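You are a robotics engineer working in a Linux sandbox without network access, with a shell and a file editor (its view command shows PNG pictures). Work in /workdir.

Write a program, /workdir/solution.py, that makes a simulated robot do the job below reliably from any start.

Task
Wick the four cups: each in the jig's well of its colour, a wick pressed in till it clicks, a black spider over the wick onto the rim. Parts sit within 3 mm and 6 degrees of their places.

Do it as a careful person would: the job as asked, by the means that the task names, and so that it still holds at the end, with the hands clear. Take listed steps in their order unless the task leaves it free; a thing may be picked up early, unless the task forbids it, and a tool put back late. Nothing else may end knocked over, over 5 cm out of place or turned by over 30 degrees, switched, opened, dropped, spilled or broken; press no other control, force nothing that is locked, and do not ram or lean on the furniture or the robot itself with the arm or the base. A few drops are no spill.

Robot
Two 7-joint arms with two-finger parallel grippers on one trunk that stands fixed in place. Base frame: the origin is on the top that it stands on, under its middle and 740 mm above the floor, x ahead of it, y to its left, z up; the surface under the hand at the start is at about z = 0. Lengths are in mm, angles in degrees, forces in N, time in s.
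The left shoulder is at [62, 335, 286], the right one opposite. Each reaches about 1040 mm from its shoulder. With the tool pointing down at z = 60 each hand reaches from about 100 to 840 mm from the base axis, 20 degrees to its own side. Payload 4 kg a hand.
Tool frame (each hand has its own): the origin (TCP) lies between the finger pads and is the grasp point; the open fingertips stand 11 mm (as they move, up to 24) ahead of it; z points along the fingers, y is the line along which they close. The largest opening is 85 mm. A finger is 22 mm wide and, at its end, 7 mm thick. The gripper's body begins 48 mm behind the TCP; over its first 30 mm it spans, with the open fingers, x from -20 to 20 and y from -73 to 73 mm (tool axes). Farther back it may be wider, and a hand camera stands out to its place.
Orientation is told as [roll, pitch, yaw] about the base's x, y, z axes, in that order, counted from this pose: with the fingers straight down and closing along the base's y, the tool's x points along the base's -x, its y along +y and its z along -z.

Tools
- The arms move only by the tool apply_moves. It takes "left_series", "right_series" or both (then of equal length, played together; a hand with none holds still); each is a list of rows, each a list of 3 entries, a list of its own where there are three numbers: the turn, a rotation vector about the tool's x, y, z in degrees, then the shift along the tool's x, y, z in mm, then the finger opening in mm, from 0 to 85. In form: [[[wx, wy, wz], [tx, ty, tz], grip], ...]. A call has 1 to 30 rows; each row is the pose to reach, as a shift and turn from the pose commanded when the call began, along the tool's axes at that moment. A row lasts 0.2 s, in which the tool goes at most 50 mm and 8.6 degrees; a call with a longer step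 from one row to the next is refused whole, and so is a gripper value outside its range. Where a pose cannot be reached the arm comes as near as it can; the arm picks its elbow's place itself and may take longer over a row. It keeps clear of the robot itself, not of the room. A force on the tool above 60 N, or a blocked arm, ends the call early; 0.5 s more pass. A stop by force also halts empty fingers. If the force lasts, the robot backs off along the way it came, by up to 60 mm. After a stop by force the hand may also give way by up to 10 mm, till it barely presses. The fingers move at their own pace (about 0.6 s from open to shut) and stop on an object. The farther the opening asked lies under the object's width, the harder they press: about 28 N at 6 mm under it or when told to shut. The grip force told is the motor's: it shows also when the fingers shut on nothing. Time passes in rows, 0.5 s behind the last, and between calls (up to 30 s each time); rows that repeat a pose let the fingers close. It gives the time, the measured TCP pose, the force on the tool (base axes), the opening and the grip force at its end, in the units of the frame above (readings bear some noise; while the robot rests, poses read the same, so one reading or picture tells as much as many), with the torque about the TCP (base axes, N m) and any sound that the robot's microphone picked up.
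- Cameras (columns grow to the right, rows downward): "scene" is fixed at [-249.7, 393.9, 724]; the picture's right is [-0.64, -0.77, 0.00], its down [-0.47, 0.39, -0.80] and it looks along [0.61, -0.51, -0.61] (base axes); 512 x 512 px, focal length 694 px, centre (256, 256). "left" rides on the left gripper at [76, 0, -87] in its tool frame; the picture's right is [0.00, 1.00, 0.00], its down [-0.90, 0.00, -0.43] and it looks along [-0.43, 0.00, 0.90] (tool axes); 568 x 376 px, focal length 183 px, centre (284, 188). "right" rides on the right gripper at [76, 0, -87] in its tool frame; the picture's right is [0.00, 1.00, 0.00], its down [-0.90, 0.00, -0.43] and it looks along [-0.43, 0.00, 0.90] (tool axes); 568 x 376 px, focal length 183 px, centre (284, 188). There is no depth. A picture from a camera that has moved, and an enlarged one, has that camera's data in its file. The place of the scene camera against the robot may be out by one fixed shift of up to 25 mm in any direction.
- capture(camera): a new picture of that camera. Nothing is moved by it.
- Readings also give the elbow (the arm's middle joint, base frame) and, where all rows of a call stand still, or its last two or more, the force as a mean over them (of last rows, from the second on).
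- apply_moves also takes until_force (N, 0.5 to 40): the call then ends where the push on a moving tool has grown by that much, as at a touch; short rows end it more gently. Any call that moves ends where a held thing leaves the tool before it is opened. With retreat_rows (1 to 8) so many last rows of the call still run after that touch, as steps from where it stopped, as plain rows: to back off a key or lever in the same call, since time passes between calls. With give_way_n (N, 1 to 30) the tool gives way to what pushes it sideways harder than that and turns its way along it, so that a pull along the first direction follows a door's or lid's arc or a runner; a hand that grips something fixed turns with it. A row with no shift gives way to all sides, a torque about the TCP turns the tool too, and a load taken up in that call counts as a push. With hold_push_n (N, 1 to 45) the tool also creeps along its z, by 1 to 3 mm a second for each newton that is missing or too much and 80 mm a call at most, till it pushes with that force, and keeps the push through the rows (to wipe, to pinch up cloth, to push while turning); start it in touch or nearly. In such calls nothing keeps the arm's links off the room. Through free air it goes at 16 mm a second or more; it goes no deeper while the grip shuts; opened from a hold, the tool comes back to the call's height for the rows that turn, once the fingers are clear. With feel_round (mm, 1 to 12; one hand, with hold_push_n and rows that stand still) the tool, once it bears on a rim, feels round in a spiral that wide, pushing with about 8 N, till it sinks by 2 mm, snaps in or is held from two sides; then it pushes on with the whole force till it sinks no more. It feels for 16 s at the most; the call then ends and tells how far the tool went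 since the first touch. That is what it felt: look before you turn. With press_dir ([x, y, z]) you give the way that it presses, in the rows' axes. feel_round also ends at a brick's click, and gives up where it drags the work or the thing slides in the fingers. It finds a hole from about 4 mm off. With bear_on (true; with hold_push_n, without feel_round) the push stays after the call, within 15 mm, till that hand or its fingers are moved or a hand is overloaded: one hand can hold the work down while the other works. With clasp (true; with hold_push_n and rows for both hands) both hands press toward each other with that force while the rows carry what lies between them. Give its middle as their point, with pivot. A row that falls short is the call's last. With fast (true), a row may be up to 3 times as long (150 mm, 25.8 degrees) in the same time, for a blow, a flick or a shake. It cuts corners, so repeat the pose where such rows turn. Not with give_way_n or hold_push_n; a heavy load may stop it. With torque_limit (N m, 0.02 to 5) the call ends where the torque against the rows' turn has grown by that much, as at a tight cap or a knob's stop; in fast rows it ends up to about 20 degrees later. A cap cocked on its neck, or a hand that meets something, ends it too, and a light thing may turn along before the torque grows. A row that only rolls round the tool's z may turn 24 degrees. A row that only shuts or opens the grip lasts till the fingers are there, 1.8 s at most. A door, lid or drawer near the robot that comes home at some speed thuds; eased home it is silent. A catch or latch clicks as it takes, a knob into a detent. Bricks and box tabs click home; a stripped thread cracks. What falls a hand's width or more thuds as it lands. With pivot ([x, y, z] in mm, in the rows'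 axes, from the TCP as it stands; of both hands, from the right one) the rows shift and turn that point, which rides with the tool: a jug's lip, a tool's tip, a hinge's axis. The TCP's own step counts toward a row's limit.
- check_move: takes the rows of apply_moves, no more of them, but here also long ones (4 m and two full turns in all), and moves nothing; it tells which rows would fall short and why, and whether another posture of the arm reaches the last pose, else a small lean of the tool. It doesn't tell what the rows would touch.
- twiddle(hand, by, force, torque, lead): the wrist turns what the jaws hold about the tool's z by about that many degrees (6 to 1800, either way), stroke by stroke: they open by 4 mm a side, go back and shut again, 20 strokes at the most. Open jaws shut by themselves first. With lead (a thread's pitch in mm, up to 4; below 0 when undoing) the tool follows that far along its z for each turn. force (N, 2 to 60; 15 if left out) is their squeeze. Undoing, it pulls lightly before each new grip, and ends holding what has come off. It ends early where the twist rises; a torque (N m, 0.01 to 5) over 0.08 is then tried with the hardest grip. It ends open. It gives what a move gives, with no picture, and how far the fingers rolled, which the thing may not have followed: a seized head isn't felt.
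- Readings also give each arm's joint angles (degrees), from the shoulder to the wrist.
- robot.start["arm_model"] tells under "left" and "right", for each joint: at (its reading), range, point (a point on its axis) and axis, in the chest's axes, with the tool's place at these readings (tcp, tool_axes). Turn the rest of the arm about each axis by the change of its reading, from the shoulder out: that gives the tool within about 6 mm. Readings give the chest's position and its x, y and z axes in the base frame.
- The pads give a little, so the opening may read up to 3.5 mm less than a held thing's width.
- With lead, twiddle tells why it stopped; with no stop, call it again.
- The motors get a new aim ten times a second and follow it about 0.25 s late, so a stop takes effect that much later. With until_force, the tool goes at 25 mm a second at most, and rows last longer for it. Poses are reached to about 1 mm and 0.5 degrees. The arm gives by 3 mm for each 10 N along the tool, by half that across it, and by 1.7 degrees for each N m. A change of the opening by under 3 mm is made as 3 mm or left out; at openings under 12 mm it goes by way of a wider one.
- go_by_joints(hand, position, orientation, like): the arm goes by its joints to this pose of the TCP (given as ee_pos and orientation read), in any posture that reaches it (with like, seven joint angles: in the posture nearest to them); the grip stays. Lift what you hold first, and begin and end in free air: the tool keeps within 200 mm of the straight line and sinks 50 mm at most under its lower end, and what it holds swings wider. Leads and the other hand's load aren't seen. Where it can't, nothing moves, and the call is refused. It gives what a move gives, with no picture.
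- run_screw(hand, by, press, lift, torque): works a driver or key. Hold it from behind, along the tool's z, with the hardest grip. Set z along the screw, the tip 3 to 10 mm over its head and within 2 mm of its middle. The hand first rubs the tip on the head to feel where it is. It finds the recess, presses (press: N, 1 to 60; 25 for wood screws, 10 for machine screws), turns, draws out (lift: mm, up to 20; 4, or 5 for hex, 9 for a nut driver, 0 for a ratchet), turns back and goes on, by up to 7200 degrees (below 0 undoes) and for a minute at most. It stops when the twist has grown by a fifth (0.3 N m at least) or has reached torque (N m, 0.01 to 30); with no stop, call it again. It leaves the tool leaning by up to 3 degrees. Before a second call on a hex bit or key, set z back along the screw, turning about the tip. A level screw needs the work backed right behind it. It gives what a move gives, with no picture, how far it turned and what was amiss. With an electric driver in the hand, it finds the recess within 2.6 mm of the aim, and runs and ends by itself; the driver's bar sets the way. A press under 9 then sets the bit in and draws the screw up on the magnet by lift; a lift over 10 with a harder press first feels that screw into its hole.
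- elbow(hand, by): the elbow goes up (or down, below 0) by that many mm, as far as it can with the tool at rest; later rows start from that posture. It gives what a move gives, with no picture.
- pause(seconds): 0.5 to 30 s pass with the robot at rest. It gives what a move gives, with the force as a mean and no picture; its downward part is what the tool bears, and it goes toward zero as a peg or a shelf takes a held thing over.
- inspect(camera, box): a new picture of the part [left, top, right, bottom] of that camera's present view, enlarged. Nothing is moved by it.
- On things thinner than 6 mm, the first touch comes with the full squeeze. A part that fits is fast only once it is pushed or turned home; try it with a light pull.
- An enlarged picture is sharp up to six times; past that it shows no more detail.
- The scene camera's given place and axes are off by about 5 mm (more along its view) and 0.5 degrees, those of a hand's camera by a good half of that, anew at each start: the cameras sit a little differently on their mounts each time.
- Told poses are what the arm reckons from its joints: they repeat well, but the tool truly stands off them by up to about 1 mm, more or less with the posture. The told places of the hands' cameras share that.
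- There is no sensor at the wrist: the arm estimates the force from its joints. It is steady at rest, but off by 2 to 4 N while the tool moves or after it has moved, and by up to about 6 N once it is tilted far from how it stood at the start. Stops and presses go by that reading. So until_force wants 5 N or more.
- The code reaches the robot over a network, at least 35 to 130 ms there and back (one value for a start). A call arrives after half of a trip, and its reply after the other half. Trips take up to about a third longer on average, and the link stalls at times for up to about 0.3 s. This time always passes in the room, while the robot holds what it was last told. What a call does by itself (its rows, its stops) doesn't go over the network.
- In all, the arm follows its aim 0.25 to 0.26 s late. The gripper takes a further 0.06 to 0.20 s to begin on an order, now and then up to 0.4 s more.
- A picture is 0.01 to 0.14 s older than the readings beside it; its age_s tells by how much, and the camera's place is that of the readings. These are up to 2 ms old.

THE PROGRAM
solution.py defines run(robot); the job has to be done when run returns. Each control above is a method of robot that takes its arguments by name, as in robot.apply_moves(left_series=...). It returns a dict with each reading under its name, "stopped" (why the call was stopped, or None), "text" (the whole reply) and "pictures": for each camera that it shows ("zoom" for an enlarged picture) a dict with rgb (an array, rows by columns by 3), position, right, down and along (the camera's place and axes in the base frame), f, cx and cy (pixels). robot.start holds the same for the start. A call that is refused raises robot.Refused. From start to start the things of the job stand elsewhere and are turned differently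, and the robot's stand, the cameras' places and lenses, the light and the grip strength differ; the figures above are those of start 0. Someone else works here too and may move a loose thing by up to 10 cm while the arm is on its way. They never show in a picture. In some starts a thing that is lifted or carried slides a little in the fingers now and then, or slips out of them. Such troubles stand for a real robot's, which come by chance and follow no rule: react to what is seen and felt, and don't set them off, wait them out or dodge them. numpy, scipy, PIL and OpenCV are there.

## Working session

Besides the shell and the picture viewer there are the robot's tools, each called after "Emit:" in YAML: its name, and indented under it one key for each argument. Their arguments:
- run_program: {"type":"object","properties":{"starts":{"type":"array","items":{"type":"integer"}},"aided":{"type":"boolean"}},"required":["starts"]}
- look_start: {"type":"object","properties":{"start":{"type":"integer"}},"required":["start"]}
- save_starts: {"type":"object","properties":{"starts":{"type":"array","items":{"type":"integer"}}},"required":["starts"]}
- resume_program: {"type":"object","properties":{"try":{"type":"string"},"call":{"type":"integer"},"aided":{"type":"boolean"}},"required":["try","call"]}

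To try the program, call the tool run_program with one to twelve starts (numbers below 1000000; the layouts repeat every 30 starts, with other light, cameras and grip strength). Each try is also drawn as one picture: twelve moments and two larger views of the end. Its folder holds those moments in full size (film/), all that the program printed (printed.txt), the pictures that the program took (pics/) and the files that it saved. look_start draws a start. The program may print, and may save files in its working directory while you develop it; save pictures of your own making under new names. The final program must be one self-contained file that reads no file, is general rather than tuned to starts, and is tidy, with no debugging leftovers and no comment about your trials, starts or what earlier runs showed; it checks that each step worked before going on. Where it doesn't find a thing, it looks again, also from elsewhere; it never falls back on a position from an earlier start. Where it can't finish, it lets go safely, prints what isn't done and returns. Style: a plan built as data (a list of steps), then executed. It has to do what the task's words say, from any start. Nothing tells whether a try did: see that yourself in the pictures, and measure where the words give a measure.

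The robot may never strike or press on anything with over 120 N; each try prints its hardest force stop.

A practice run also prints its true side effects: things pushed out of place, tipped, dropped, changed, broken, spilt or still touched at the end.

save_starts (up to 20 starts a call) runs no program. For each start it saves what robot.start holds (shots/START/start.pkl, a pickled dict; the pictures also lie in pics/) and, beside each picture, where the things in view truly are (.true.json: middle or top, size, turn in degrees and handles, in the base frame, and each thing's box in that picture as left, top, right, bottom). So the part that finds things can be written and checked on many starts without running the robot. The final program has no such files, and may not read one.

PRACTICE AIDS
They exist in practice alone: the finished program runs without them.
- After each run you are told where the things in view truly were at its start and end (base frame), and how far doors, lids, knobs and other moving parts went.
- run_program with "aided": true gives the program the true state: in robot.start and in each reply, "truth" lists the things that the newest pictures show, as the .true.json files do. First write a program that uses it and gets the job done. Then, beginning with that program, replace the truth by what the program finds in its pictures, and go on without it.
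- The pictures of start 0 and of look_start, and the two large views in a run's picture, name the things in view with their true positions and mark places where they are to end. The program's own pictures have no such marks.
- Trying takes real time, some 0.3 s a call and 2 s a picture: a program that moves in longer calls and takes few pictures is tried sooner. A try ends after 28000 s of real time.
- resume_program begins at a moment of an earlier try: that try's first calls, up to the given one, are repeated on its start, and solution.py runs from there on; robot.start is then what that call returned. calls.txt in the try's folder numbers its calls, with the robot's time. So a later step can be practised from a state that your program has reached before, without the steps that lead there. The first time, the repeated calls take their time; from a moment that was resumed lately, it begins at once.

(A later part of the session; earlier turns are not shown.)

```bash
cd /workdir && cat dev/src/35_things.py
```

```text
# ---------------------------------------------------------------- the things

def threefold(solid):
    return [solid @ spin(angle).T for angle in (0.0, 120.0, 240.0)]


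def strip(half_width, start, end, z):
    """The two long sides of a bar that lies along x."""
    return [np.array([[start, y, z], [end, y, z]]) for y in (-half_width, half_width)]


def leaflet_slice(low, high):
    return np.vstack([box((LEAFLET_LEAN * z,), (-LEAFLET_HALF, LEAFLET_HALF), (z,)) for z in (low, high)])


ROBOT_SOLIDS = [lathe((radius, 0.0), (radius, top)) + [x, y, 0.0] for x, y, radius, top in
                ((0, 0, 50, 900), (45, 0, 35, 95), (60, 330, 50, 330), (60, -330, 50, 330))]
JIG_SOLID = box((-JIG_HALF[0], JIG_HALF[0]), (-JIG_HALF[1], JIG_HALF[1]), (0.0, JIG_TOP))
JIG = Shape([], [rectangle(JIG_HALF, JIG_TOP)]
            + [rectangle(LABEL_HALF, JIG_TOP, x, LABEL_Y) for x in WELL_X]
            + [ring(26.8, JIG_TOP, x, WELL_Y) for x in WELL_X], any_edge, 5.0)
LEAFLET = Shape([leaflet_slice(0.0, LEAFLET_TOP)], [], bright_inside, 6.0)

# A colour's tint on a label against the jig's wood, and its hue on a cup's rim against the cup's inside.
LABEL_TINT = {"pink": (0.06, -0.26), "teal": (-0.54, -0.51), "orange": (0.08, 0.21), "purple": (0.01, -0.56)}
RIM_HUE = {"pink": 0.0, "teal": -148.0, "orange": 59.0, "purple": -67.0}


@dataclass(eq=False)
class Kind:
    """A kind of part: how it looks, how it is held and where it belongs."""
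    name: str
    shape: Shape
    shape_in_well: Shape
    skeleton: Skeleton
    top_view: list          # its edges as they show from above when it stands
    pixel: float            # the size of the details in them
    support: float          # the least share of its outline that has to lie on edges
    period: float           # the turn after which it looks the same; 0 if it is round
    radius: float
    height: float
    width: float            # of what the fingers close on
    shaft: tuple            # the heights between which it has that width
    opening: float
    squeeze: float
    finger_heights: tuple   # of the fingertips over its foot, the best first
    finger_depth: float     # how far the fingertips reach past the pinch
    hover: float            # its foot's height before it goes in
    seat: float


CUP_SHAPE = Shape([lathe((25.9, 0.0), (25.9, 59.0), (25.2, CUP_HEIGHT))], [ring(24.0, CUP_HEIGHT)], colour_edge, 2.0)
CUP = Kind(
    "cup", CUP_SHAPE, CUP_SHAPE,
    Skeleton(painted_rim, core=np.vstack([lathe((25.0, CUP_HEIGHT))[::2], lathe((25.5, 0.0))[::4]]),
             halo=np.zeros((0, 3)), feet=lathe(*((25.9, z) for z in (0.0, 20.0, 40.0, CUP_HEIGHT)))[::4]),
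    [ring(23.5, CUP_HEIGHT)], pixel=1.5, support=0.45, period=0.0, radius=CUP_RADIUS, height=CUP_HEIGHT,
    width=52.0, shaft=(4.0, 56.0), opening=66.0, squeeze=46.0, finger_heights=(34.0, 18.0, 42.0), finger_depth=10.0,
    hover=JIG_TOP + 12.0, seat=WELL_FLOOR)

WICK_DISC = Shape([lathe((WICK_RADIUS, 0.0), (WICK_RADIUS, 1.0), (2.5, 4.0))], [], any_edge, 1.0)
WICK_ROD = np.linspace(5.0 * UP, 90.0 * UP, 16)
WICK = Kind(
    "wick", Shape(WICK_DISC.solids + [lathe((1.6, 4.0), (1.6, 91.5))], [], any_edge, 1.0),
    Shape([lathe((1.6, 40.0), (1.6, 91.5))], [], any_edge, 1.0),
    Skeleton(pale_line, core=WICK_ROD, halo=np.zeros((0, 3)),
             feet=np.vstack([WICK_ROD, lathe((WICK_RADIUS, 0.0))[::5]])),
    [ring(WICK_RADIUS, 1.0)], pixel=1.0, support=0.55, period=0.0, radius=WICK_RADIUS, height=WICK_HEIGHT,
    width=3.0, shaft=(10.0, 88.0), opening=24.0, squeeze=0.0, finger_heights=(64.0, 26.0, 45.0, 10.0, 74.0),
    finger_depth=14.0, hover=RIM + 12.0, seat=WICK_SEAT)

SPIDER_SHAPE = Shape([lathe((7.7, 7.0), (7.7, 23.7), (2.3, SPIDER_HEIGHT))]
                     + threefold(box((0.0, SPIDER_RADIUS), (-3.3, 3.3), (7.3, 9.8)))
                     + threefold(np.vstack([box((26.3, SPIDER_RADIUS), (-3.3, 3.3), (7.3,)),
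                                            box((28.3, SPIDER_RADIUS), (-3.3, 3.3), (0.0,))])),
                     [], dark_inside, 1.0)
SPIDER_LEG = np.vstack([box((12, 18, 24, 28.5), (0,), (8.5,)), box((4,), (0,), (12, 21)), [29, 0, 2]])
SPIDER = Kind(
    "spider", SPIDER_SHAPE, SPIDER_SHAPE,
    Skeleton(dark_bar, core=np.vstack(threefold(SPIDER_LEG)),
             halo=np.vstack(threefold(np.vstack([box((18, 27), (-8, 8), (8.5,)), [14, 0, 19], [36, 0, 8]]))),
             feet=np.vstack(threefold(SPIDER_LEG * [1.0, 1.0, 1.15] - 2.0 * UP) + [lathe((7.7, 23.7))[::7]])),
    [leg for side in strip(3.6, 8.0, SPIDER_RADIUS, 9.0) for leg in threefold(side)],
    pixel=1.2, support=0.52, period=120.0, radius=SPIDER_RADIUS, height=SPIDER_HEIGHT,
    width=15.4, shaft=(10.0, 24.0), opening=30.0, squeeze=8.0, finger_heights=(12.0,), finger_depth=4.0,
    hover=WICK_SEAT + WICK_HEIGHT + 12.0, seat=SPIDER_SEAT)

KINDS = (CUP, WICK, SPIDER)


@dataclass(eq=False)
class Part:
    kind: Kind
    pose: Pose
    colour: str = None
    support: float = 0.0

    @property
    def solids(self):
        return self.kind.shape.placed(self.pose)

    @property
    def corners(self):
        return np.vstack(self.solids)

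    def surroundings(self, margin):
        """Points that span the part and a margin round it."""
        return np.vstack([self.corners[::5] + shift for shift in margin * along(np.arange(0.0, 360.0, 90.0))])

    @property
    def middle(self):
        return self.pose.points(UP * self.kind.height / 2)

    @property
    def level(self):
        """The height of what it rests on."""
        return float(self.corners[:, 2].min())

    @property
    def lies(self):
        return self.pose.lean > 50.0

    @property
    def stands_free(self):
        """Whether it stands upright on the table or on a board."""
        return self.pose.lean < 4.0 and self.level < BOARD_TOP + 3.0

    @property
    def shaft(self):
        """Points a millimetre apart on the stretch of its axis by which it can be held."""
        return self.pose.points(np.arange(*self.kind.shaft)[:, None] * UP)

    def overlaps(self, other):
        gaps = np.linalg.norm(self.shaft[::3, None] - other.shaft[::3], axis=-1)
        return self.kind is other.kind and gaps.min() < 5.0 + 0.6 * self.kind.width


# ---------------------------------------------------------------- recognising

def hue_step(view, pose, points, others):
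    """How the hue at some points of a thing differs from that at others; zero if they do not show."""
    colours = [view.colour_at(pose.points(spots)) for spots in (points, others)]
    return np.zeros(2) if any(colour is None for colour in colours) else (colours[0] - colours[1])[1:]


def cup_colour(views, pose):
    """The colour of a cup; None if it has none, or if its mouth and its bottom show the wrong way round."""
    middle, around = lathe((12.0, 20.0), (12.0, 40.0)), lathe((48.0, -15.0), (48.0, 75.0))
    mouth, bottom = lathe((20.0, CUP_HEIGHT), (14.0, CUP_HEIGHT)), lathe((12.0, 0.0), (6.0, 0.0))
    steps = []
    for view in views:
        eye = pose.inverse().points(view.eye.p)
        facing = (eye[2] - CUP_HEIGHT / 2) / np.linalg.norm(eye)
        paint = hue_step(view, pose, middle, around)
        if pose.lean < 50.0 or facing > 0.8:
            steps.append(hue_step(view, pose, ring(25.0, 59.7), mouth))
            continue
        bare = np.linalg.norm(hue_step(view, pose, middle, mouth if facing > 0 else bottom))
        if 0.4 < abs(facing) < 0.8 and (bare > 0.5 * np.linalg.norm(paint)) != (facing > 0):
            return None
        steps.append(paint)
    step = max(steps, key=np.linalg.norm)
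    if np.linalg.norm(step) < 0.04:
        return None
    return min(RIM_HUE, key=lambda name: abs(wrap(RIM_HUE[name] - bearing(step))))


def recognise(kind, views, guess, leeway, frame=None, shape=None, strictness=1.0):
    """The part of that kind which the views show near a guessed pose, or None."""
    sighting = fit(shape or kind.shape, guess, views, leeway, frame)
    if sighting.support < strictness * kind.support or sighting.seen < 0.25:
        return None
    part = Part(kind, sighting.pose, support=sighting.support)
    if kind is CUP:
        part.colour = cup_colour(views, part.pose)
        return part if part.colour else None
    if kind is WICK and shape is None:
        disc_support = fit(WICK_DISC, part.pose, views, freedom(0.3, 0.3)).support
        part.support = 0.7 * part.support + 0.3 * disc_support
        return part if disc_support > 0.45 * strictness ** 2 else None
    return part


def distinct(parts):
    """The best supported of those sightings that overlap, the best first."""
    kept = []
    for part in sorted(filter(None, parts), key=lambda part: -part.support):
        if not any(part.overlaps(other) for other in kept):
            kept.append(part)
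    return kept


def standing_parts(kind, view, centre, radius):
    """Rough sightings, in one view, of parts that stand on the table or a board around a place."""
    yaws, found = np.arange(0.0, kind.period or 1.0, 6.0), []
    for place in likely_places(view, kind.top_view, BOARD_TOP / 2, centre, radius, kind.pixel, yaws, 10):
        sighting = fit(kind.shape, place, [view], freedom(2, 2, 1, yaw=5.0 if kind.period else 0.0))
        if sighting.support > 0.7 * kind.support and sighting.seen > 0.25:
            found.append(Part(kind, sighting.pose, support=sighting.support))
    return distinct(found)


def fallen_parts(kind, views, centre, radius, room, strictness):
    """Sightings, in views from several sides, of parts that rest in any way around a place."""
    guesses, found = [], []
    for pose in likely_poses(kind.skeleton, views, centre, radius, room):
        guess = Part(kind, pose)
        if len(guesses) < 14 and all(np.linalg.norm(guess.middle - other.middle) > 12.0
                                     or angle_between(pose.R[:, 2], other.pose.R[:, 2]) > 25.0 for other in guesses):
            guesses.append(guess)
    for guess in guesses:
        flipped = guess.pose @ Pose(UP * kind.height, turn([180.0, 0.0, 0.0]))
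        for pose in (guess.pose, flipped) if guess.lies and not kind.period else (guess.pose,):
            leeway = freedom(3, 3, 6, 6, 6, 8.0 if kind.period else 0.0)
            found.append(recognise(kind, views, pose, leeway, Pose(guess.middle, pose.R), strictness=strictness))
    return distinct(found)


def read_labels(views, jig):
    """The labels' colours along the jig, and how badly their tints match those colours."""
    tints = []
    for x in WELL_X:
        label = jig.points(block((x - 16, x + 16), (-43, -33), (JIG_TOP, JIG_TOP), 5.0))
        wood = jig.points(np.vstack([block((at - 2, at + 2), (-46, -30), (JIG_TOP, JIG_TOP), 4.0)
                                     for at in (x - 31, x + 31)]))
        pairs = [(view.colour_at(label), view.colour_at(wood)) for view in views]
        steps = [(a - b)[1:] for a, b in pairs if a is not None and b is not None]
        tints.append(np.median(steps, axis=0) if steps else None)

    def mismatch(colours):
        return min(np.mean([0.25 if tint is None else np.linalg.norm(tint / vividness - LABEL_TINT[colour])
                            for tint, colour in zip(tints, colours)]) for vividness in np.geomspace(0.6, 2.4, 13))
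    colours = min(permutations(LABEL_TINT), key=mismatch)
    return colours, mismatch(colours)


def find_jig(view, centre):
    places = likely_places(view, JIG.marks, 0.0, centre, 330.0, 3.0, np.arange(0.0, 360.0, 3.0), 5)
    sightings = [fit(JIG, place, [view], freedom(4, 4, 4, 0.5, 0.5, 2)) for place in places]
    rated = [(sighting.support * np.sqrt(sighting.seen) - read_labels([view], sighting.pose)[1], sighting)
             for sighting in sightings if sighting.support > 0.5]
    rating, sighting = max(rated, key=lambda pair: pair[0], default=(0.0, None))
    return sighting if rating > 0.3 else None


def find_leaflet(view, centre):
    foot = [np.array([[0.0, -LEAFLET_HALF, 0.0], [0.0, LEAFLET_HALF, 0.0]])]
    places = likely_places(view, foot, 0.0, centre, 280.0, 3.0, np.arange(-30.0, 31.0, 2.0), 12)
    sightings = [fit(LEAFLET, place, [view], freedom(5, 40, yaw=2), place) for place in places]
    best = max(sightings, key=lambda sighting: sighting.support * np.sqrt(sighting.seen), default=None)
    return best.pose if best and best.support > 0.5 and best.seen > 0.25 else None


def find_boards(view, centre, radius):
    """The solids of the boards around a place."""
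    found = []
    for half in BOARD_HALVES:
        shape = Shape([], [rectangle(half, BOARD_TOP)], colour_edge, 4.0)
        solid = box((-half[0], half[0]), (-half[1], half[1]), (0.0, BOARD_TOP))
        for place in likely_places(view, shape.marks, 0.0, centre, radius, 3.0, np.arange(0.0, 180.0, 3.0), 3):
            sighting = fit(shape, place, [view], freedom(3, 3, yaw=2))
            if sighting.support > 0.5 and sighting.seen > 0.6:
                found.append((sighting.support, sighting.pose.points(solid)))
    boards = []
    for _, solid in sorted(found, key=lambda pair: -pair[0]):
        if all(apart(solid.mean(0), other.mean(0)) > 150.0 for other in boards):
            boards.append(solid)
    return boards
```

```bash
cd /workdir && cat dev/src/40_job.py
```

```text
# ---------------------------------------------------------------- choosing poses

def hold(part, heading, tilt):
    """The tool's pose on a part, with heading and tilt told in the part's own frame."""
    kind, R = part.kind, attitude(heading, tilt)
    pinch = kind.finger_heights[part.lies] - kind.finger_depth * R[2, 2] + 11.0 * abs(R[2, 0])
    pose = part.pose @ Pose(UP * pinch - R[:, 2] * (fingertip(kind.width) - kind.finger_depth), R)
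    ends = box((-11.0, 11.0), (-kind.opening / 2, kind.opening / 2), (fingertip(kind.width),))
    return pose.shifted(UP * max(0.0, part.level + 1.0 - pose.points(ends)[:, 2].min()))


def awkwardness(side, pose, points, room, level):
    """The cost of bringing a hand down to a pose over a level top; infinite if it cannot be done."""
    cost = strain(side, pose) + 0.3 * strain(side, pose.shifted(UP * 70.0))
    if cost == np.inf or pose.points(points[points[:, 2] < -30.0])[:, 2].min() < level + 10.0:
        return np.inf
    placed = pose.points(points)
    return cost + next((penalty for margin, penalty in ((14, 0.0), (8, 5.0), (4, 14.0))
                        if room.rise(placed, margin, level) <= 0.0), np.inf)


@dataclass
class Move:
    """An arm's way to take a part and to bring it into a pose."""
    arm: Arm
    held: Pose
    target: Pose


def plan_move(arm, part, targets, room_at_part, room_at_target):
    """The least awkward way to bring a part into one of the target poses, or None."""
    kind, points = part.kind, hand_points(part.kind.opening)
    least, best = np.inf, None
    for tilt in sorted(range(-64, 65, 8) if part.lies else range(-16, 37, 4), key=abs):
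        slant = 0.5 * abs(abs(tilt) - 48) if part.lies else 0.5 * abs(tilt)
        for heading in range(0, 360, 15):
            grasp = hold(part, heading, tilt)
            if slant >= least or abs(grasp.R[2, 1]) > 0.2:
                continue
            taking = slant + 30.0 * abs(grasp.R[2, 1]) + awkwardness(arm.side, grasp, points, room_at_part, part.level)
            tool = part.pose.inverse() @ grasp
            for target in targets if taking < least else ():
                for yaw in np.arange(0.0, 360.0, kind.period or 15.0):
                    turned = target @ upright(0.0, 0.0, 0.0, yaw)
                    cost = taking + awkwardness(arm.side, turned @ tool, points, room_at_target, min(target.p[2], JIG_TOP))
                    if cost < least:
                        least, best = cost, Move(arm, tool.inverse(), turned)
    return best


def lookout(arm, room, point, distance, swing=0.0, side=None):
    """A pose from which a hand's camera looks down on a point, with the hand turned aside by about
    the swing; given a side (a bearing), the camera looks from that side at a slant."""
    gaze, points = np.array([-0.17, 0.0, 0.985]), hand_points(arm.opening)
    least, best = np.inf, None
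    for farther, tilt, aside in product((0.0, 50.0, 100.0), range(-40, 33, 8), range(-60, 61, 20)):
        R = attitude(arm.outward(point) + swing + aside, tilt)
        sight = R @ gaze if side is None else -0.46 * along(side) - 0.89 * UP
        squint = np.degrees(np.arccos(min(1.0, sight @ R @ gaze)))
        pose = Pose(point - (distance + farther) * sight - R @ arm.camera.place.p, R)
        cost = strain(arm.side, pose) + 0.3 * abs(tilt) + 0.2 * abs(aside) + 0.1 * farther + 0.03 * squint ** 2
        if cost < least and squint < 32.0 and pose.p[2] > FREE_AIR and room.rise(pose.points(points), 20) <= 0.0:
            least, best = cost, pose
    return best


# ---------------------------------------------------------------- the job

SEARCH_AREAS = [np.array([x, y, 0.0]) for x in (170.0, 400.0, 630.0) for y in (-580.0, -290.0, 0.0, 290.0, 580.0)]
SEARCH_RADIUS = 190.0
ATTEMPTS, ROUNDS = 5, 3


@dataclass(frozen=True)
class Step:
    """Put a part of this kind into the well of this colour."""
    kind: Kind
    colour: str

    def __str__(self):
        return f"the {self.kind.name} for the {self.colour} well"


class Job:
    """The two arms, what is known of the table, and the handling of the parts."""

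    def __init__(self, robot):
        self.arms = {side: Arm(robot, side) for side in SHOULDER}
        self.busy = None
        self.jig = self.leaflet = None
        self.boards, self.loose, self.wells = [], [], {}
        self.seated = {}
        self.missed_at = None

    # ---- what is known

    def seat(self, kind, colour):
        return self.jig @ upright(self.wells[colour], WELL_Y, kind.seat, 90.0)

    def next_kind(self, colour):
        return next((kind for kind in KINDS if Step(kind, colour) not in self.seated), None)

    def fixtures(self):
        """Solids that stand above the table and hold no parts."""
        heights = np.linspace(0.0, LEAFLET_TOP, 14)
        slices = [leaflet_slice(low, high) for low, high in zip(heights, heights[1:])] if self.leaflet else []
        return ROBOT_SOLIDS + [self.leaflet.points(solid) for solid in slices]

    def tops(self):
        """Solids that parts can rest on."""
        return self.boards + ([self.jig.points(JIG_SOLID)] if self.jig else [])

    def seated_solids(self, except_colour=None):
        return [solid for step, part in self.seated.items() if step.colour != except_colour for solid in part.solids]

    def room(self, except_part=None, except_colour=None):
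        loose = [solid for part in self.loose if part is not except_part for solid in part.solids]
        return Room(self.fixtures() + self.tops() + loose + self.seated_solids(except_colour))

    # ---- looking about

    def park(self, arm):
        arm.opening = 85.0
        arm.travel(Pose(np.array([330.0, SHOULDER[arm.side][1], HIGH]), attitude(0.0)), self.room())

    def use(self, arm):
        """Give the table to one arm."""
        if self.busy not in (None, arm):
            self.park(self.busy)
        self.busy = arm
        return arm

    def nearest_arms(self, point):
        return sorted(self.arms.values(),
                      key=lambda arm: apart(point, SHOULDER[arm.side]) - 100.0 * (arm is self.busy))

    def overlook(self, point, distance, swing=0.0, side=None, arms=None):
        """Bring a camera over a point; gives its arm, or None if no arm gets there."""
        for arm in arms or self.nearest_arms(point):
            arm.opening = 85.0
            pose = lookout(arm, self.room(), point, distance, swing, side)
            if pose:
                self.use(arm).travel(pose, self.room())
                return arm
        return None

    def survey(self, arm):
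        """Find the jig, the leaflet and the boards, and learn how the arm's camera sits."""
        inward = -np.sign(SHOULDER[arm.side][1])
        for x, y, heading in ((330.0, -60.0, 0.0), (380.0, 0.0, 35.0), (280.0, -120.0, 60.0), (420.0, -150.0, 10.0)):
            self.use(arm).travel(Pose(np.array([x, inward * y, HIGH]), attitude(inward * heading, -8.0)), self.room())
            view = arm.camera.look()
            self.leaflet = self.leaflet or find_leaflet(view, (520.0, 0.0))
            sighting = find_jig(arm.camera.look(box((50, 500), (-280, 280), (JIG_TOP,)), self.seated_solids()), (280, 0))
            if sighting and self.calibrate(arm, sighting):
                view.eye = view.told @ arm.camera.mount
                self.boards = max(self.boards, find_boards(view, (300.0, 0.0), 560.0), key=len)
                return
        raise Setback(f"the {arm.side} camera does not find the jig")

    def calibrate(self, arm, first):
        self.jig = upright(*first.pose.p[:2], 0.0, first.pose.yaw)
        sightings = [first]
        for swing in (-65.0, 0.0, 65.0):
            if self.overlook(self.jig.p + UP * JIG_TOP, 270.0, swing, arms=[arm]):
                view = arm.camera.look(self.jig.points(JIG_SOLID), self.seated_solids())
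                sightings.append(fit(JIG, self.jig, [view], freedom(7, 7, 7, 0.6, 0.6, 1.2)))
        sightings = [sighting for sighting in sightings if sighting.support > 0.5]
        if len(sightings) < 3:
            return False
        mount, jig, miss = true_mount(sightings)
        colours, mismatch = read_labels([match[0] for sighting in sightings for match in sighting.matches], jig)
        if miss > 0.9 or mismatch > 0.28:
            return False
        arm.camera.mount, self.jig, self.wells = mount, jig, dict(zip(colours, WELL_X))
        return True

    def scan(self, centre, kinds, thorough=False, swing=0.0):
        """Look over an area and note anew which loose parts of these kinds lie in it."""
        centre = np.array([centre[0], centre[1], BOARD_TOP])
        arm = self.overlook(centre, 330.0, swing)
        if arm is None:
            return
        blinds = self.fixtures() + self.seated_solids()
        view = arm.camera.look(ring(SEARCH_RADIUS - 20.0, 30.0, *centre[:2]), blinds)
        tops = Room(self.tops())
        for kind in kinds:
            rests = [rest for rest in (kind.standing, kind.lying if thorough else None) if rest]
            levels = (BOARD_TOP / 2, JIG_TOP) if thorough and apart(centre, self.jig.p) < 300.0 else (BOARD_TOP / 2,)
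            rough = [part for rest in rests for level in levels
                     for part in candidates(kind, rest, view, centre, SEARCH_RADIUS, level)]
            known = [part for part in self.loose if part.kind is kind and apart(part.middle, centre) < SEARCH_RADIUS - 40]
            found = [self.confirm(arm, part, view, tops, blinds) for part in distinct(rough)]
            if thorough:
                found += [self.find_in_well(arm, kind, colour) for colour in self.wells
                          if self.next_kind(colour) is kind and apart(self.seat(kind, colour).p, centre) < SEARCH_RADIUS]
            found = distinct(found)
            self.loose = found + [part for part in self.loose if part not in known and not any(
                part.kind is kind and apart(part.middle, new.middle) < kind.radius + 8.0 for new in found)]

    def confirm(self, arm, rough, view, tops, blinds):
        """Check a rough sighting in an enlarged picture, on the level of what it rests on."""
        ray = rough.middle - view.eye.p
        guess = rough.pose.shifted(ray / ray[2] * (tops.ground(rough.middle[None])[0] - rough.level))
        close = arm.camera.look(rough.surroundings(12.0), blinds)
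        leeway = freedom(3, 3, 1.5, yaw=4.0 if rough.lies or rough.kind.period else 0.0)
        return recognise(rough.kind, [close], guess, leeway, Pose(rough.middle))

    def find_in_well(self, arm, kind, colour):
        """A part that has fallen into, or onto, its place."""
        guess = Part(kind, self.seat(kind, colour))
        view = arm.camera.look(guess.surroundings(25.0), self.seated_solids(colour))
        leeway = freedom(4, 4, 4, 10, 10, 40.0 if kind.period else 0.0)
        return recognise(kind, [view], guess.pose, leeway, shape=kind.shape_in_well)

    def find(self, step):
        """A loose part for a step: looked for where it was last seen, then all over the table."""
        def fitting():
            return [part for part in self.loose if part.kind is step.kind and part.colour in (None, step.colour)]
        goal = self.seat(step.kind, step.colour).p
        mislaid, self.missed_at = self.missed_at, None
        if mislaid is not None:
            goal = centre = mislaid
        elif fitting():
            centre = min(fitting(), key=lambda part: apart(part.middle, goal)).middle
        else:
            centre = self.jig.p
        looks = [(centre, mislaid is not None, 0.0), (centre, True, 70.0)]
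        areas = sorted(SEARCH_AREAS, key=lambda area: apart(area, centre))
        looks += [(area, True, swing) for swing in (0.0, -70.0) for area in areas]
        for area, thorough, swing in looks:
            self.scan(area, [step.kind], thorough, swing)
            if fitting():
                return min(fitting(), key=lambda part: apart(part.middle, goal))
        return None

    # ---- handling

    def plan(self, part, targets, colour=None):
        for arm in self.nearest_arms(part.middle):
            move = plan_move(arm, part, targets, self.room(part), self.room(part, colour))
            if move:
                return move
        return None

    def free_spots(self, part):
        """Upright poses on flat, free ground, the nearest to a part first."""
        points = block((150, 560), (-560, 560), (0, 0), 45.0)
        room, reach = self.room(part), int(part.kind.radius) + 12
        level = Room(self.boards).ground(points)
        rim = np.array([room.ground(points + shift) for shift in reach * along(np.arange(0.0, 360.0, 45.0))])
        free = np.all(rim == level, axis=0) & (room.ground(points, reach + 14) <= BOARD_TOP)
        spots = [upright(*point[:2], z) for point, z in zip(points[free], level[free])]
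        return sorted(spots, key=lambda spot: apart(spot.p, part.middle))

    def measure(self, arm, part, slack):
        """Fit a part anew in a close picture; it may have been moved since it was last seen."""
        in_well = part.level > BOARD_TOP + 3.0 and apart(part.pose.p, self.jig.p) < JIG_HALF[0]
        leeway = slack * freedom(4, 4, 3, 2, 2, 5.0 if part.lies or part.kind.period else 0.0)
        view = arm.camera.look(part.surroundings(10.0))
        seen = recognise(part.kind, [view], part.pose, leeway, Pose(part.middle),
                         part.kind.shape_in_well if in_well else None)
        if seen is None:
            self.missed_at = part.middle
            self.loose.remove(part)
            raise Setback(f"the {part.kind.name} is no longer where it was")
        part.pose = seen.pose
        if seen.colour != part.colour and not part.lies:
            part.colour = seen.colour
            raise Setback(f"that cup is {seen.colour}")

    def take(self, part, move):
        """Close in on a part, measuring it twice on the way, and grip it."""
        arm, kind = self.use(move.arm), part.kind
        arm.opening = kind.opening

        def grasp():
            pose = part.pose if part.pose.lean > 3.0 else upright(*part.pose.p, part.pose.yaw)
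            return pose @ move.held.inverse()
        arm.travel(grasp().shifted(UP * 60.0), self.room())
        self.measure(arm, part, 1.0)
        arm.settle(grasp().shifted(UP * 45.0))
        for _ in range(3):
            if not arm.feel(UP * (grasp().p[2] - arm.aim.p[2])):
                break
        if arm.pose.p[2] > grasp().p[2] + 3.0:
            self.missed_at = part.middle
            raise Setback(f"the fingers met something beside the {kind.name}")
        self.measure(arm, part, 0.5)
        if np.linalg.norm(grasp().p - arm.pose.p) > 1.0:
            arm.settle(grasp())
        self.loose.remove(part)
        self.missed_at = part.middle
        arm.grip(kind.squeeze)
        arm.holds = Part(kind, move.held, part.colour)
        if not self.gripped(arm):
            raise Setback(f"the fingers closed on {arm.width:.0f} mm, not on the {kind.name}")

    @staticmethod
    def gripped(arm):
        return arm.holds is not None and arm.holds.kind.squeeze + 1.5 < arm.width < arm.holds.kind.width + 3.0

    @staticmethod
    def in_hand(arm):
        return Part(arm.holds.kind, arm.pose @ arm.holds.pose, arm.holds.colour)

    def measure_in_hand(self, arm):
        """See how the part sits between the fingers now."""
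        part, kind = self.in_hand(arm), arm.holds.kind
        axis, across = part.pose.R[:, 2], arm.pose.R[:, 1]
        pinch = arm.pose.points(UP * (fingertip(kind.width) - kind.finger_depth))
        frame = Pose(pinch, np.column_stack([np.cross(across, axis), across, axis]))
        view = arm.camera.look(part.surroundings(10.0))
        for slack in (1.0, 3.0):
            leeway = slack * freedom(1.5, 0.7, 3.0, 0.7, 2.0, 6.0 if kind.period else 0.0)
            seen = recognise(kind, [view], part.pose, leeway, frame)
            if seen and seen.support > kind.support + 0.05 and self.gripped(arm):
                arm.holds.pose = arm.pose.inverse() @ seen.pose
                return
        raise Setback(f"the {kind.name} does not sit in the fingers as it should")

    def placing(self, arm, target):
        """The tool's pose that stands the held part on a target, with the least turn."""
        part = self.in_hand(arm)
        turning = wrap(target.yaw - part.pose.yaw, part.kind.period) if part.kind.period else 0.0
        return upright(*target.p, part.pose.yaw + turning) @ arm.holds.pose.inverse()

    def carry(self, move, height):
        """Bring the held part over its target, with its foot at that height."""
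        arm = move.arm
        arm.travel(move.target.at_height(height) @ arm.holds.pose.inverse(), self.room(), arm.holds.corners)
        self.measure_in_hand(arm)

    def lower(self, arm, level):
        """Feel down till the held part bears on something; gives how far its foot is above the level."""
        for _ in range(5):
            before = self.in_hand(arm).pose.p[2] - level
            arm.feel(-UP * (before + 4.0))
            above = self.in_hand(arm).pose.p[2] - level
            if above < 1.8 or before - above < 1.0:
                break
        return above

    def let_go(self, arm):
        """Open the fingers and rise clear."""
        part = self.in_hand(arm)
        arm.go(arm.aim.at_height(arm.pose.p[2]))
        arm.grip(part.kind.opening)
        arm.holds = None
        arm.go(arm.aim.shifted(UP * 65.0), 20.0)
        return part

    def set_down(self, move):
        """Stand the held part on a free spot."""
        self.carry(move, move.target.p[2] + CARRY_HEIGHT)
        move.arm.settle(self.placing(move.arm, move.target).shifted(UP * 15.0))
        self.lower(move.arm, move.target.p[2])
        self.loose.append(self.let_go(move.arm))
        self.missed_at = move.target.p

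    def aim_at(self, arm, step):
        """The seat as it shows from here: the well for a cup, the cup for the rest."""
        seat, blinds = self.seat(step.kind, step.colour), self.in_hand(arm).solids
        if step.kind is CUP:
            view = arm.camera.look(ring(95.0, JIG_TOP, *seat.p[:2]), blinds + self.seated_solids())
            sighting = fit(JIG, self.jig, [view], freedom(2.5, 2.5, 1.0, yaw=0.8), Pose(seat.p))
            if sighting.support < 0.45:
                raise Setback("the jig is not where it was")
            self.jig = sighting.pose.at_height(0.0)
            return self.seat(CUP, step.colour)
        cup = self.seated[Step(CUP, step.colour)]
        view = arm.camera.look(cup.surroundings(8.0), blinds)
        seen = recognise(CUP, [view], self.seat(CUP, step.colour), freedom(2.5, 2.5, 1.0))
        if seen is None:
            raise Setback(f"the {step.colour} cup does not show in its well")
        return upright(*seen.pose.p[:2], seat.p[2], seat.yaw)

    def press(self, arm):
        """Push the wick down, a little at a time, till it clicks."""
        arm.rest()
        idle, start = arm.force[2], arm.pose.p[2]
        while not any("snap" in sound or "click" in sound for sound in arm.heard):
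            if arm.force[2] - idle > 40.0 or arm.aim.p[2] < start - 24.0 or arm.pose.p[2] < start - 8.0:
                return False
            arm.go(arm.aim.shifted(-UP * 2.0))
        return True

    def insert(self, arm, step):
        """Line the held part up with its seat and push it home."""
        kind = step.kind
        for _ in range(3):
            seat = self.aim_at(arm, step)
            arm.settle(self.placing(arm, seat.at_height(kind.hover - 5.0)))
            arm.heard = []
            above = self.lower(arm, seat.p[2])
            if not self.gripped(arm):
                break
            if self.press(arm) if kind is WICK and above < 5.0 else above < 2.5:
                return
            arm.go(self.placing(arm, seat.at_height(kind.hover)), 10.0)
            self.measure_in_hand(arm)
        raise Setback(f"the {kind.name} does not go home")

    def sits_right(self, arm, step):
        """The part in a step's seat if it shows there as it should, else None."""
        kind, seat = step.kind, self.seat(step.kind, step.colour)
        view = arm.camera.look(Part(kind, seat).surroundings(10.0), self.seated_solids(step.colour))
        leeway = freedom(2, 2, 0, 2, 2) if kind is WICK else freedom(3, 3, 3, 1.5, 1.5, 5.0 if kind.period else 0.0)
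        part = recognise(kind, [view], seat, leeway, shape=kind.shape_in_well)
        if part is None or part.colour not in (None, step.colour):
            return None
        turned = abs(wrap(part.pose.yaw - seat.yaw, kind.period)) if kind.period else 0.0
        off = part.pose.p - seat.p
        return part if apart(off, (0, 0)) < 4.5 and abs(off[2]) < 2.5 and part.pose.lean < 4.5 and turned < 4.5 else None

    def verify(self, arm, step):
        """Check a step's outcome from here and, failing that, from two other sides."""
        part = self.sits_right(arm, step)
        for swing in (50.0, -50.0):
            if part is None and self.overlook(self.seat(step.kind, step.colour).p + UP * 20.0, 230.0, swing):
                part = self.sits_right(self.busy, step)
        if part is None:
            self.missed_at = self.seat(step.kind, step.colour).p
            raise Setback(f"the {step.kind.name} does not sit right")
        self.seated[step] = part

    def put(self, step, part):
        """Carry out a step with a part; one that lies or is hard to reach is first stood on a free spot."""
        move = None if part.lies else self.plan(part, [self.seat(step.kind, step.colour)], step.colour)
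        if move is None:
            spots = self.free_spots(part)
            move = self.plan(part, spots[:12]) or self.plan(part, spots[12::4])
            if move is None:
                raise Setback(f"no hand can get at the {part.kind.name}")
            self.take(part, move)
            self.set_down(move)
            return
        self.take(part, move)
        self.carry(move, step.kind.hover)
        self.insert(move.arm, step)
        self.let_go(move.arm)
        self.missed_at = None
        self.verify(move.arm, step)

    def recover(self):
        """After a setback: set down what is still held, open the fingers and rise."""
        arm = self.busy
        arm.rest()
        arm.aim = arm.pose
        if self.gripped(arm):
            part = self.in_hand(arm)
            for spot in self.free_spots(part):
                pose = upright(*spot.p, part.pose.yaw + arm.outward(spot.p) - arm.outward(part.pose.p)) @ arm.holds.pose.inverse()
                if awkwardness(arm.side, pose, hand_points(part.kind.opening), self.room(), spot.p[2]) < np.inf:
                    arm.travel(pose.shifted(UP * CARRY_HEIGHT), self.room(), arm.holds.corners)
                    break
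            self.lower(arm, 0.0)
        if arm.holds:
            self.missed_at = self.let_go(arm).middle
        arm.go(arm.aim.at_height(max(arm.aim.p[2], FREE_AIR + 25.0)))

    def carry_out(self, step):
        """Try a step till it is done, or till there is no part for it or no attempt left."""
        for _ in range(ATTEMPTS):
            if self.next_kind(step.colour) is not step.kind:
                return
            try:
                part = self.find(step)
                if part is None:
                    print(f"Cannot find {step}.")
                    return
                self.put(step, part)
            except Setback as setback:
                print(f"With {step}: {setback}.")
                self.recover()

    def review(self):
        """Look at every well once more; a spider that no longer sits right has to be put again."""
        for step in [step for step in self.seated if step.kind is SPIDER]:
            try:
                self.overlook(self.seat(SPIDER, step.colour).p + UP * 20.0, 230.0)
                self.verify(self.busy, step)
            except Setback as setback:
                print(f"With {step}: {setback}.")
                del self.seated[step]

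    def withdraw(self):
        """Let go of anything that is still held and take the hand away from the table."""
        for action in (self.recover, lambda: self.park(self.busy)) if self.busy else ():
            try:
                action()
            except (Setback, self.busy.robot.Refused) as trouble:
                print(f"While withdrawing: {trouble}.")

    def prepare(self):
        for arm in self.arms.values():
            arm.go(arm.aim.at_height(max(arm.aim.p[2], HIGH + 10.0)))
            arm.pass_through(arm.arc(arm.aim, Pose(np.array([330.0, SHOULDER[arm.side][1], HIGH]), attitude(0.0))))
            arm.keep_elbow_up()
        for arm in (self.arms["right"], self.arms["left"]):
            self.survey(arm)
            side = np.sign(SHOULDER[arm.side][1])
            areas = [board.mean(0) for board in self.boards if board.mean(0)[1] * side > 0]
            for area in areas or [(300.0, 300.0 * side)]:
                self.scan(area, KINDS)

    def make_plan(self):
        """All cups, the nearest to the jig first; then the wicks and the spiders, the farthest well first."""
        def cup_distance(colour):
            return min((apart(part.middle, self.jig.p) for part in self.loose if part.colour == colour), default=np.inf)
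        stock = [part.middle for part in self.loose if part.kind is not CUP] or [self.jig.p]
        far_first = sorted(self.wells, key=lambda colour: -apart(self.seat(CUP, colour).p, np.mean(stock, axis=0)))
        return ([Step(CUP, colour) for colour in sorted(self.wells, key=cup_distance)]
                + [Step(kind, colour) for kind in (WICK, SPIDER) for colour in far_first])


def run(robot):
    job = Job(robot)
    plan = [Step(kind, colour) for kind in KINDS for colour in LABEL_TINT]
    try:
        job.prepare()
        plan = job.make_plan()
        for _ in range(ROUNDS):
            for step in plan:
                job.carry_out(step)
            job.review()
            if all(step in job.seated for step in plan):
                break
    except (Setback, robot.Refused) as trouble:
        print(f"Cannot go on: {trouble}.")
    job.withdraw()
    for step in plan:
        if step not in job.seated:
            print(f"Not done: {step}.")
```

```bash
cd /workdir && cat dev/build.sh dev/debug.py dev/snap.py dev/drop.py dev/t_drop.py dev/t_views.py dev/mv.py dev/h4.py dev/replay.py
```

```text
#!/bin/sh
# usage: build.sh [extra dev files]; with no argument the clean program
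cd /workdir && cat dev/src/*.py "$@" > solution.py && python3 -m py_compile solution.py && wc -l solution.py


# ---- dev logging
import pickle, time, traceback
_LOG = open('dev.log', 'w'); _VIEWS = []; _T = {'t': 0, 'n': 0}
np.set_printoptions(suppress=True, linewidth=200, precision=1)
def dlog(*a): print(f"{_T['t']:6.1f} p{_T['n']:03d}", *a, file=_LOG, flush=True)
def _fmt(x):
    if isinstance(x, Part): return f"{x.colour or ''} {x.kind.name}@{np.round(x.pose.p,1)} yaw{x.pose.yaw:.0f} lean{x.pose.lean:.1f} s{x.support:.2f}"
    if isinstance(x, Pose): return f"{np.round(x.p,1)} yaw{x.yaw:.1f}"
    if isinstance(x, Move):
        g = x.target @ x.held.inverse(); return f"{x.arm.side} to {_fmt(x.target)} polar{np.round(x.arm.polar(g))}"
    if isinstance(x, Arm): return f"{x.side[0]}{np.round(x.pose.p,1)} w{x.width}"
    if isinstance(x, Kind): return x.name
    if isinstance(x, (list, tuple)): return '[' + ', '.join(_fmt(y) for y in x[:12]) + ']'
    if isinstance(x, float): return f"{x:.1f}"
    return str(x)[:80]
def _wrap(cls, name, after=None):
    f = getattr(cls, name)
    def g(self, *a, **k):
        try: r = f(self, *a, **k)
        except Setback as e:
            dlog('  !', name, e); raise
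        dlog(name, after(self, r, *a) if after else _fmt(a) + ' -> ' + _fmt(r)); return r
    setattr(cls, name, g)
_note = Arm.note
def _n(self, reply):
    _note(self, reply); _T['t'] = reply.get('time', 0)
    if reply.get('heard'): dlog('    heard', reply['heard'])
    if reply['stopped'] and 'as much as was asked' not in reply['stopped']: dlog('    STOP', reply['stopped'][:90], self.pose.p, self.width)
Arm.note = _n
_wrap(Job, 'calibrate', lambda s, r, arm, f: f"{r} {arm.camera.mount.p} jig {_fmt(s.jig)} {list(s.wells)}")
_wrap(Job, 'survey', lambda s, r, arm: f"leaflet {s.leaflet and _fmt(s.leaflet)} boards {[b.mean(0)[:2] for b in s.boards]}")
_wrap(Job, 'scan', lambda s, r, c, kinds, *a: f"{np.round(c[:2])} {a} " + _fmt([p for p in s.loose if p.kind in kinds]))
_wrap(Job, 'plan', lambda s, r, *a: _fmt(r))
_wrap(Job, 'measure', lambda s, r, arm, p, k: _fmt(p))
_wrap(Job, 'take', lambda s, r, p, m: _fmt(m.arm))
_mih = Job.measure_in_hand
def _m(self, arm):
    b = arm.holds.pose
    try: _mih(self, arm)
    except Setback as e: dlog('  !', e); raise
    a = arm.holds.pose; dlog('in hand', 'shift', a.p - b.p, 'turn', b.offset_to(a)[0])
Job.measure_in_hand = _m
_wrap(Job, 'aim_at', lambda s, r, *a: _fmt(r))
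_wrap(Job, 'lower', lambda s, r, arm, l: f"above {r:.1f} F{arm.force}")
_wrap(Job, 'press', lambda s, r, arm: f"{r} F{arm.force} foot {s.in_hand(arm).pose.p}")
_wrap(Job, 'sits_right', lambda s, r, arm, st: f"{st} {_fmt(r)} seat {_fmt(s.seat(st.kind, st.colour))}")
_wrap(Job, 'recover', lambda s, r: f"{_fmt(s.busy)} missed {s.missed_at}")
class _Rec:
    def __init__(self, robot):
        self.r = robot; self.Refused = robot.Refused; self.start = robot.start; self.n = 0
        self.f = open('replies.pkl', 'wb'); self.dump('start', {}, robot.start)
    def dump(self, name, kw, rep):
        d = dict(rep); d['pictures'] = {c: {k: v for k, v in p.items() if k != 'rgb'} for c, p in rep.get('pictures', {}).items()}
        d.pop('text', None); pickle.dump((self.n, name, kw, d), self.f); self.f.flush()
    def __getattr__(self, name):
        def call(**kw):
            self.n += 1; _T['n'] = self.n
            try: rep = getattr(self.r, name)(**kw)
            except self.Refused as e:
                self.dump(name, kw, {'refused': str(e)}); raise
            self.dump(name, kw, rep); return rep
        return call
_run = run
def run(robot):
    t = time.process_time()
    try: _run(robot if hasattr(type(robot), 'replay') else _Rec(robot))
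    except Exception:
        dlog(traceback.format_exc()); raise
    finally: dlog('END cpu', round(time.process_time() - t))
"""snap.py test.py run:call ... : builds a solution that restores the job's state after one of those calls and runs test(job, robot)."""
import sys,base64,subprocess,zlib;sys.path.insert(0,'/workdir/dev')
from replay import *
def state(run,call):
    cache=f'/workdir/runs/{run}/state{call}.pkl'
    if not os.path.exists(cache):
        ns,r=load(run,stop=call,own=True);play(ns,r);j=ns['JOB']
        P=lambda p:None if p is None else (p.p.tolist(),p.R.tolist())
        T=lambda p:None if p is None else (p.kind.name,P(p.pose),p.colour,p.support)
        rep=[x[3] for x in r.log[:call+1] if 'left_ee_pos' in x[3]][-1]
        st=dict(key=[float(rep['time'])]+list(rep['left_ee_pos'])+list(rep['right_ee_pos']),name=f'{run}:{call}',jig=P(j.jig),leaflet=P(j.leaflet),boards=[b.tolist() for b in j.boards],wells=j.wells,loose=[T(p) for p in j.loose],
            seated=[(s.kind.name,s.colour,T(p)) for s,p in j.seated.items()],missed=None if j.missed_at is None else list(map(float,j.missed_at)),busy=j.busy.side,
            arms={s:(P(a.camera.mount),a.opening,T(a.holds),P(a.aim)) for s,a in j.arms.items()})
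        pickle.dump(st,open(cache,'wb'))
    return pickle.load(open(cache,'rb'))
if __name__=='__main__':
    S=[state(a.split(':')[0],int(a.split(':')[1])) for a in sys.argv[2:]]
    open('/workdir/dev/restore.py','w').write(f'''
import base64, zlib
_ST = pickle.loads(zlib.decompress(base64.b64decode({base64.b64encode(zlib.compress(pickle.dumps(S)))!r})))
def restore(robot):
    j = Job(robot); K = {{k.name: k for k in KINDS}}; r = robot.start
    s = min(_ST, key=lambda s: np.abs(np.array(s['key']) - np.r_[r['time'], r['left_ee_pos'], r['right_ee_pos']]).sum()); dlog('restored', s['name'])
    P = lambda p: None if p is None else Pose(np.array(p[0]), np.array(p[1]))
    T = lambda t: None if t is None else Part(K[t[0]], P(t[1]), t[2], t[3])
    j.jig, j.leaflet, j.boards, j.wells = P(s['jig']), P(s['leaflet']), [np.array(b) for b in s['boards']], s['wells']
    j.loose = [T(t) for t in s['loose']]; j.seated = {{Step(K[k], c): T(t) for k, c, t in s['seated']}}
    j.missed_at = None if s['missed'] is None else np.array(s['missed']); j.busy = j.arms[s['busy']]
    for side, (m, o, h, a) in s['arms'].items():
        arm = j.arms[side]; arm.camera.mount, arm.opening, arm.holds, arm.aim = P(m), o, T(h), P(a)
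    return j
def _run(robot): test(restore(robot), robot)
''')
    subprocess.run(['/workdir/dev/build.sh','dev/debug.py','dev/restore.py',sys.argv[1]])


# ---- dev: let parts go on the way, to see how they come to rest
import random
_pt = Arm.pass_through
_DROP = {'on': False}
def _drop_through(self, poses):
    if not (_DROP['on'] and self.holds and len(poses) > 5):
        return _pt(self, poses)
    _DROP['on'] = False
    k = random.randrange(1, len(poses))
    first = max(0, k - 25)
    if first: _pt(self, poses[:first])
    part = poses[first:k + 3]
    rows = [[w.tolist(), t.tolist(), self.opening if i + first < k else self.holds.kind.width + 12] for i, (w, t) in enumerate(self.aim.offset_to(p) for p in part)]
    self.opening = self.holds.kind.width + 12
    self.note(self.robot.apply_moves(**{f"{self.side}_series": rows})); self.aim = part[-1]
    dlog('DROP', self.holds.kind.name, k, 'of', len(poses), (poses[k] @ self.holds.pose).p)
    raise Setback("dropped for a test")
Arm.pass_through = _drop_through
def _run(robot):
    job = Job(robot); job.prepare(); plan = job.make_plan()
    random.seed(int(job.jig.p[0] * 1000))
    for step in plan[:4]:
        try:
            part = next(p for p in job.loose if p.colour == step.colour)
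            move = job.plan(part, [job.seat(step.kind, step.colour)], step.colour)
            job.take(part, move); _DROP['on'] = True
            job.carry(move, step.kind.hover)
        except (Setback, ValueError, AttributeError) as e:
            arm = job.busy; arm.holds = None; arm.go(arm.aim.at_height(220.0))
        job.scan(job.jig.p + [0, 100, 0], [CUP])
    job.overlook(job.jig.p + [0, 100, 0], 330.0); job.busy.camera.look(box((100, 500), (job.jig.p[1] - 150, job.jig.p[1] + 350), (0,)))
    job.park(job.busy)
def test(job, robot):
    out = []
    init = View.__init__
    def i2(self, picture, mount, blinds=()):
        init(self, picture, mount, blinds); self.raw = (dict(picture, rgb=np.asarray(picture['rgb'], np.float16)), (mount.p, mount.R), list(blinds))
    View.__init__ = i2
    side = 1 if not job.seated else -1
    for off in ((40, 130 * side), (20, 10 * side)):
        centre = job.jig.p + [off[0], off[1], 20.0]
        views = []
        for d in (0.0, 90.0, 180.0, 270.0):
            arm = job.overlook(centre, 290.0, side=job.jig.yaw + d)
            if arm: views.append(arm.camera.look(ring(140.0, 30.0, *centre[:2]), job.fixtures()).raw); dlog(arm.side, d, arm.polar(arm.pose))
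            else: dlog('none', d)
        out.append((centre, views))
    pickle.dump((out, robot.r.capture(camera='scene').get('truth')), open('views.pkl', 'wb'))
import sys,time,pickle,glob;sys.path.insert(0,'/workdir/dev')
from PIL import Image
for f in ('10_head','20_motion','30_vision','35_things'): exec(open(f'/workdir/dev/src/{f}.py').read())
np.set_printoptions(suppress=True,linewidth=200,precision=1)
WS=['015_start0','016_start2','017_start8','018_start11','019_start20','020_start23']; CS=['021_start5','022_start9','023_start22','024_start27','025_start1']
def loadv(run):
    out,truth=pickle.load(open(f'/workdir/runs/{run}/views.pkl','rb'))
    res=[]
    for centre,vs in out:
        views=[]
        for pic,m,bl in vs:
            v=View(pic,Pose(*m),bl); v.rgb=np.asarray(pic['rgb'],np.float32); views.append(v)
        res.append((centre,views))
    return res,truth
def draw(view,items=(),s=1):
    i=view.rgb.astype(float); im=np.ascontiguousarray(cv2.resize(np.clip(i*190/np.percentile(i,80),0,255).astype(np.uint8),None,fx=s,fy=s,interpolation=cv2.INTER_CUBIC))
    for (shape,pose),col in zip(items,[(255,0,0),(0,0,255),(255,255,0),(255,0,255),(0,255,0),(0,255,255)]*9):
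        P,n,_=view.outline(shape,pose)
        for u in view.project(pose.points(P)): cv2.circle(im,(int((u[0]*s-.5)*16),int((u[1]*s-.5)*16)),10,col,-1,cv2.LINE_AA,4)
    return im
def tile(ims,cols=2):
    ims=[np.dstack([i]*3) if i.ndim==2 else i for i in ims]
    h=max(i.shape[0] for i in ims);w=max(i.shape[1] for i in ims);W=np.zeros((h*((len(ims)+cols-1)//cols),w*min(cols,len(ims)),3),np.uint8)
    for k,i in enumerate(ims): W[k//cols*h:k//cols*h+i.shape[0],k%cols*w:k%cols*w+i.shape[1]]=i
    Image.fromarray(W).save('/workdir/dev/m.png')
WS2=['026_start0','029_start11']; CS2=['032_start5','033_start22','034_start27','035_start9']
def scene(run):
    import os
    s=run.split('_start')[1]
    f=glob.glob(f'/workdir/runs/01[34]_start{s}/state*.pkl')[0]; st=pickle.load(open(f,'rb'))
    jig=Pose(np.array(st['jig'][0]),np.array(st['jig'][1])); K={k.name:k for k in KINDS}
    seated=[Part(K[t[0]],Pose(np.array(t[1][0]),np.array(t[1][1])),t[2]) for _,_,t in st['seated']]
    return jig,[np.array(b) for b in st['boards']],seated
exec(open('/workdir/dev/mv.py').read())
NAME={'cup':'candle cup','wick':'stiff wick','spider':'wick spider'}
kind={k.name:k for k in KINDS}[sys.argv[1]]
ims=[]; keep={}
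for run in sys.argv[2:]:
    run=[r for r in WS+CS+WS2+CS2 if r.startswith(run)][0]
    res,truth=loadv(run); jig,boards,seated=scene(run)
    hollows=[jig.points(ring(24,WICK_SEAT,x,WELL_Y) if seated else ring(30,WELL_FLOOR,x,WELL_Y)) for x in WELL_X]
    room=Room(boards+[jig.points(JIG_SOLID)]+[s for p in seated for s in p.solids],hollows)
    T=[np.array(t['centre']) for t in truth if t['name']==NAME[kind.name]]
    for centre,views in res:
        t0=time.time();found=fallen_parts(kind,views,centre,150,room,0.6)
        d=lambda p:min(np.linalg.norm(p.middle-t) for t in T)
        print(run[:3],len(views),f'{time.time()-t0:.0f}s n{sum(np.abs(t-centre)[:2].max()<150 for t in T)}|',' | '.join(f'{(p.colour or "")[:2]}{p.support:.2f} L{p.pose.lean:.0f} d{d(p):.0f}' for p in found[:6]))
        keep.setdefault(run,[]).extend((p.pose.p,p.pose.R,p.colour,p.support) for p in found if d(p)<(8.5 if kind is SPIDER else 4))
        if centre is res[0][0]: ims+=[draw(v,[(kind.shape,p.pose) for p in found[:4]]) for v in views[:3]]
tile(ims,3); pickle.dump(keep,open(f'/workdir/dev/found_{kind.name}.pkl','wb'))
"""Replay a recorded run offline: from replay import *; ns, robot = load(run); ns['run'](robot)"""
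import pickle, glob, os, sys, numpy as np, cv2
from PIL import Image
class End(BaseException): pass
class Refused(Exception): pass
def replies(run):
    out=[]
    with open(f'/workdir/runs/{run}/replies.pkl','rb') as f:
        while True:
            try: out.append(pickle.load(f))
            except EOFError: return out
class Robot:
    replay=True; Refused=Refused
    def __init__(self,run,ns,stop=None):
        self.run=run; self.log=replies(run); self.n=0; self.ns=ns; self.stop=stop; self.start=self.log[0][3]
        self.files=sorted((f for f in glob.glob(f'/workdir/runs/{run}/pics/*.png') if not os.path.basename(f).startswith('000')),key=lambda f:int(os.path.basename(f).split('_')[0]))
    def __getattr__(self,name):
        def call(**kw):
            self.n+=1; self.ns['_T']['n']=self.n
            if self.n>=len(self.log) or (self.stop and self.n>self.stop): raise End
            n,nm,k,rep=self.log[self.n]
            if nm!=name: print('DIVERGED at',n,nm,name); raise End
            if 'refused' in rep: raise Refused(rep['refused'])
            for c,p in rep['pictures'].items():
                p['rgb']=np.array(Image.open(self.files.pop(0)).convert('RGB'))
            rep=dict(rep); rep['pictures']={c:dict(p) for c,p in rep['pictures'].items()}
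            for p in self.log[self.n][3]['pictures'].values(): p.pop('rgb')
            return rep
        return call
def load(run,stop=None,own=False):
    os.chdir('/tmp')
    import types
    m=types.ModuleType('sol'); sys.modules['sol']=m; ns=m.__dict__
    if own: src=open(f'/workdir/runs/{run}/solution.py').read()
    else: src=''.join(open(f).read() for f in sorted(glob.glob('/workdir/dev/src/*.py')))+open('/workdir/dev/debug.py').read()
    exec(compile(src,'sol','exec'),ns)
    V=ns['View']; init=V.__init__; ns['VIEWS']={}
    def i2(self,picture,mount,blinds=()):
        init(self,picture,mount,blinds); self.rgb=np.asarray(picture['rgb']); self.n=ns['_T']['n']; ns['VIEWS'][self.n]=self
        for k in sorted(ns['VIEWS'])[:-25]: del ns['VIEWS'][k]
    V.__init__=i2
    J=ns['Job']; ji=J.__init__
    def j2(self,robot): ns['JOB']=self; ji(self,robot)
    J.__init__=j2
    return ns,Robot(run,ns,stop)
def play(ns,robot):
    try: ns['run'](robot)
    except End: pass
    except Exception as e: print('raised',repr(e))
def draw(view,items=(),s=1):
    i=view.rgb.astype(float); im=np.ascontiguousarray(cv2.resize(np.clip(i*190/np.percentile(i,80),0,255).astype(np.uint8),None,fx=s,fy=s,interpolation=cv2.INTER_CUBIC))
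    for c in cv2.findContours(view.open,cv2.RETR_LIST,cv2.CHAIN_APPROX_NONE)[0]: cv2.polylines(im,[(c*s).astype(np.int32)],True,(0,255,0))
    for (shape,pose),col in zip(items,[(255,0,0),(0,0,255),(255,255,0),(255,0,255)]*9):
        P,n,_=view.outline(shape,pose)
        for u in view.project(pose.points(P)): cv2.circle(im,(int((u[0]*s-.5)*16),int((u[1]*s-.5)*16)),12,col,-1,cv2.LINE_AA,4)
    cv2.putText(im,str(view.n),(4,14),0,.5,(255,255,0))
    return im
def tile(ims,cols=2):
    h=max(i.shape[0] for i in ims);w=max(i.shape[1] for i in ims);W=np.zeros((h*((len(ims)+cols-1)//cols),w*min(cols,len(ims)),3),np.uint8)
    for k,i in enumerate(ims): W[k//cols*h:k//cols*h+i.shape[0],k%cols*w:k%cols*w+i.shape[1]]=i
    Image.fromarray(W).save('/workdir/dev/m.png')
```

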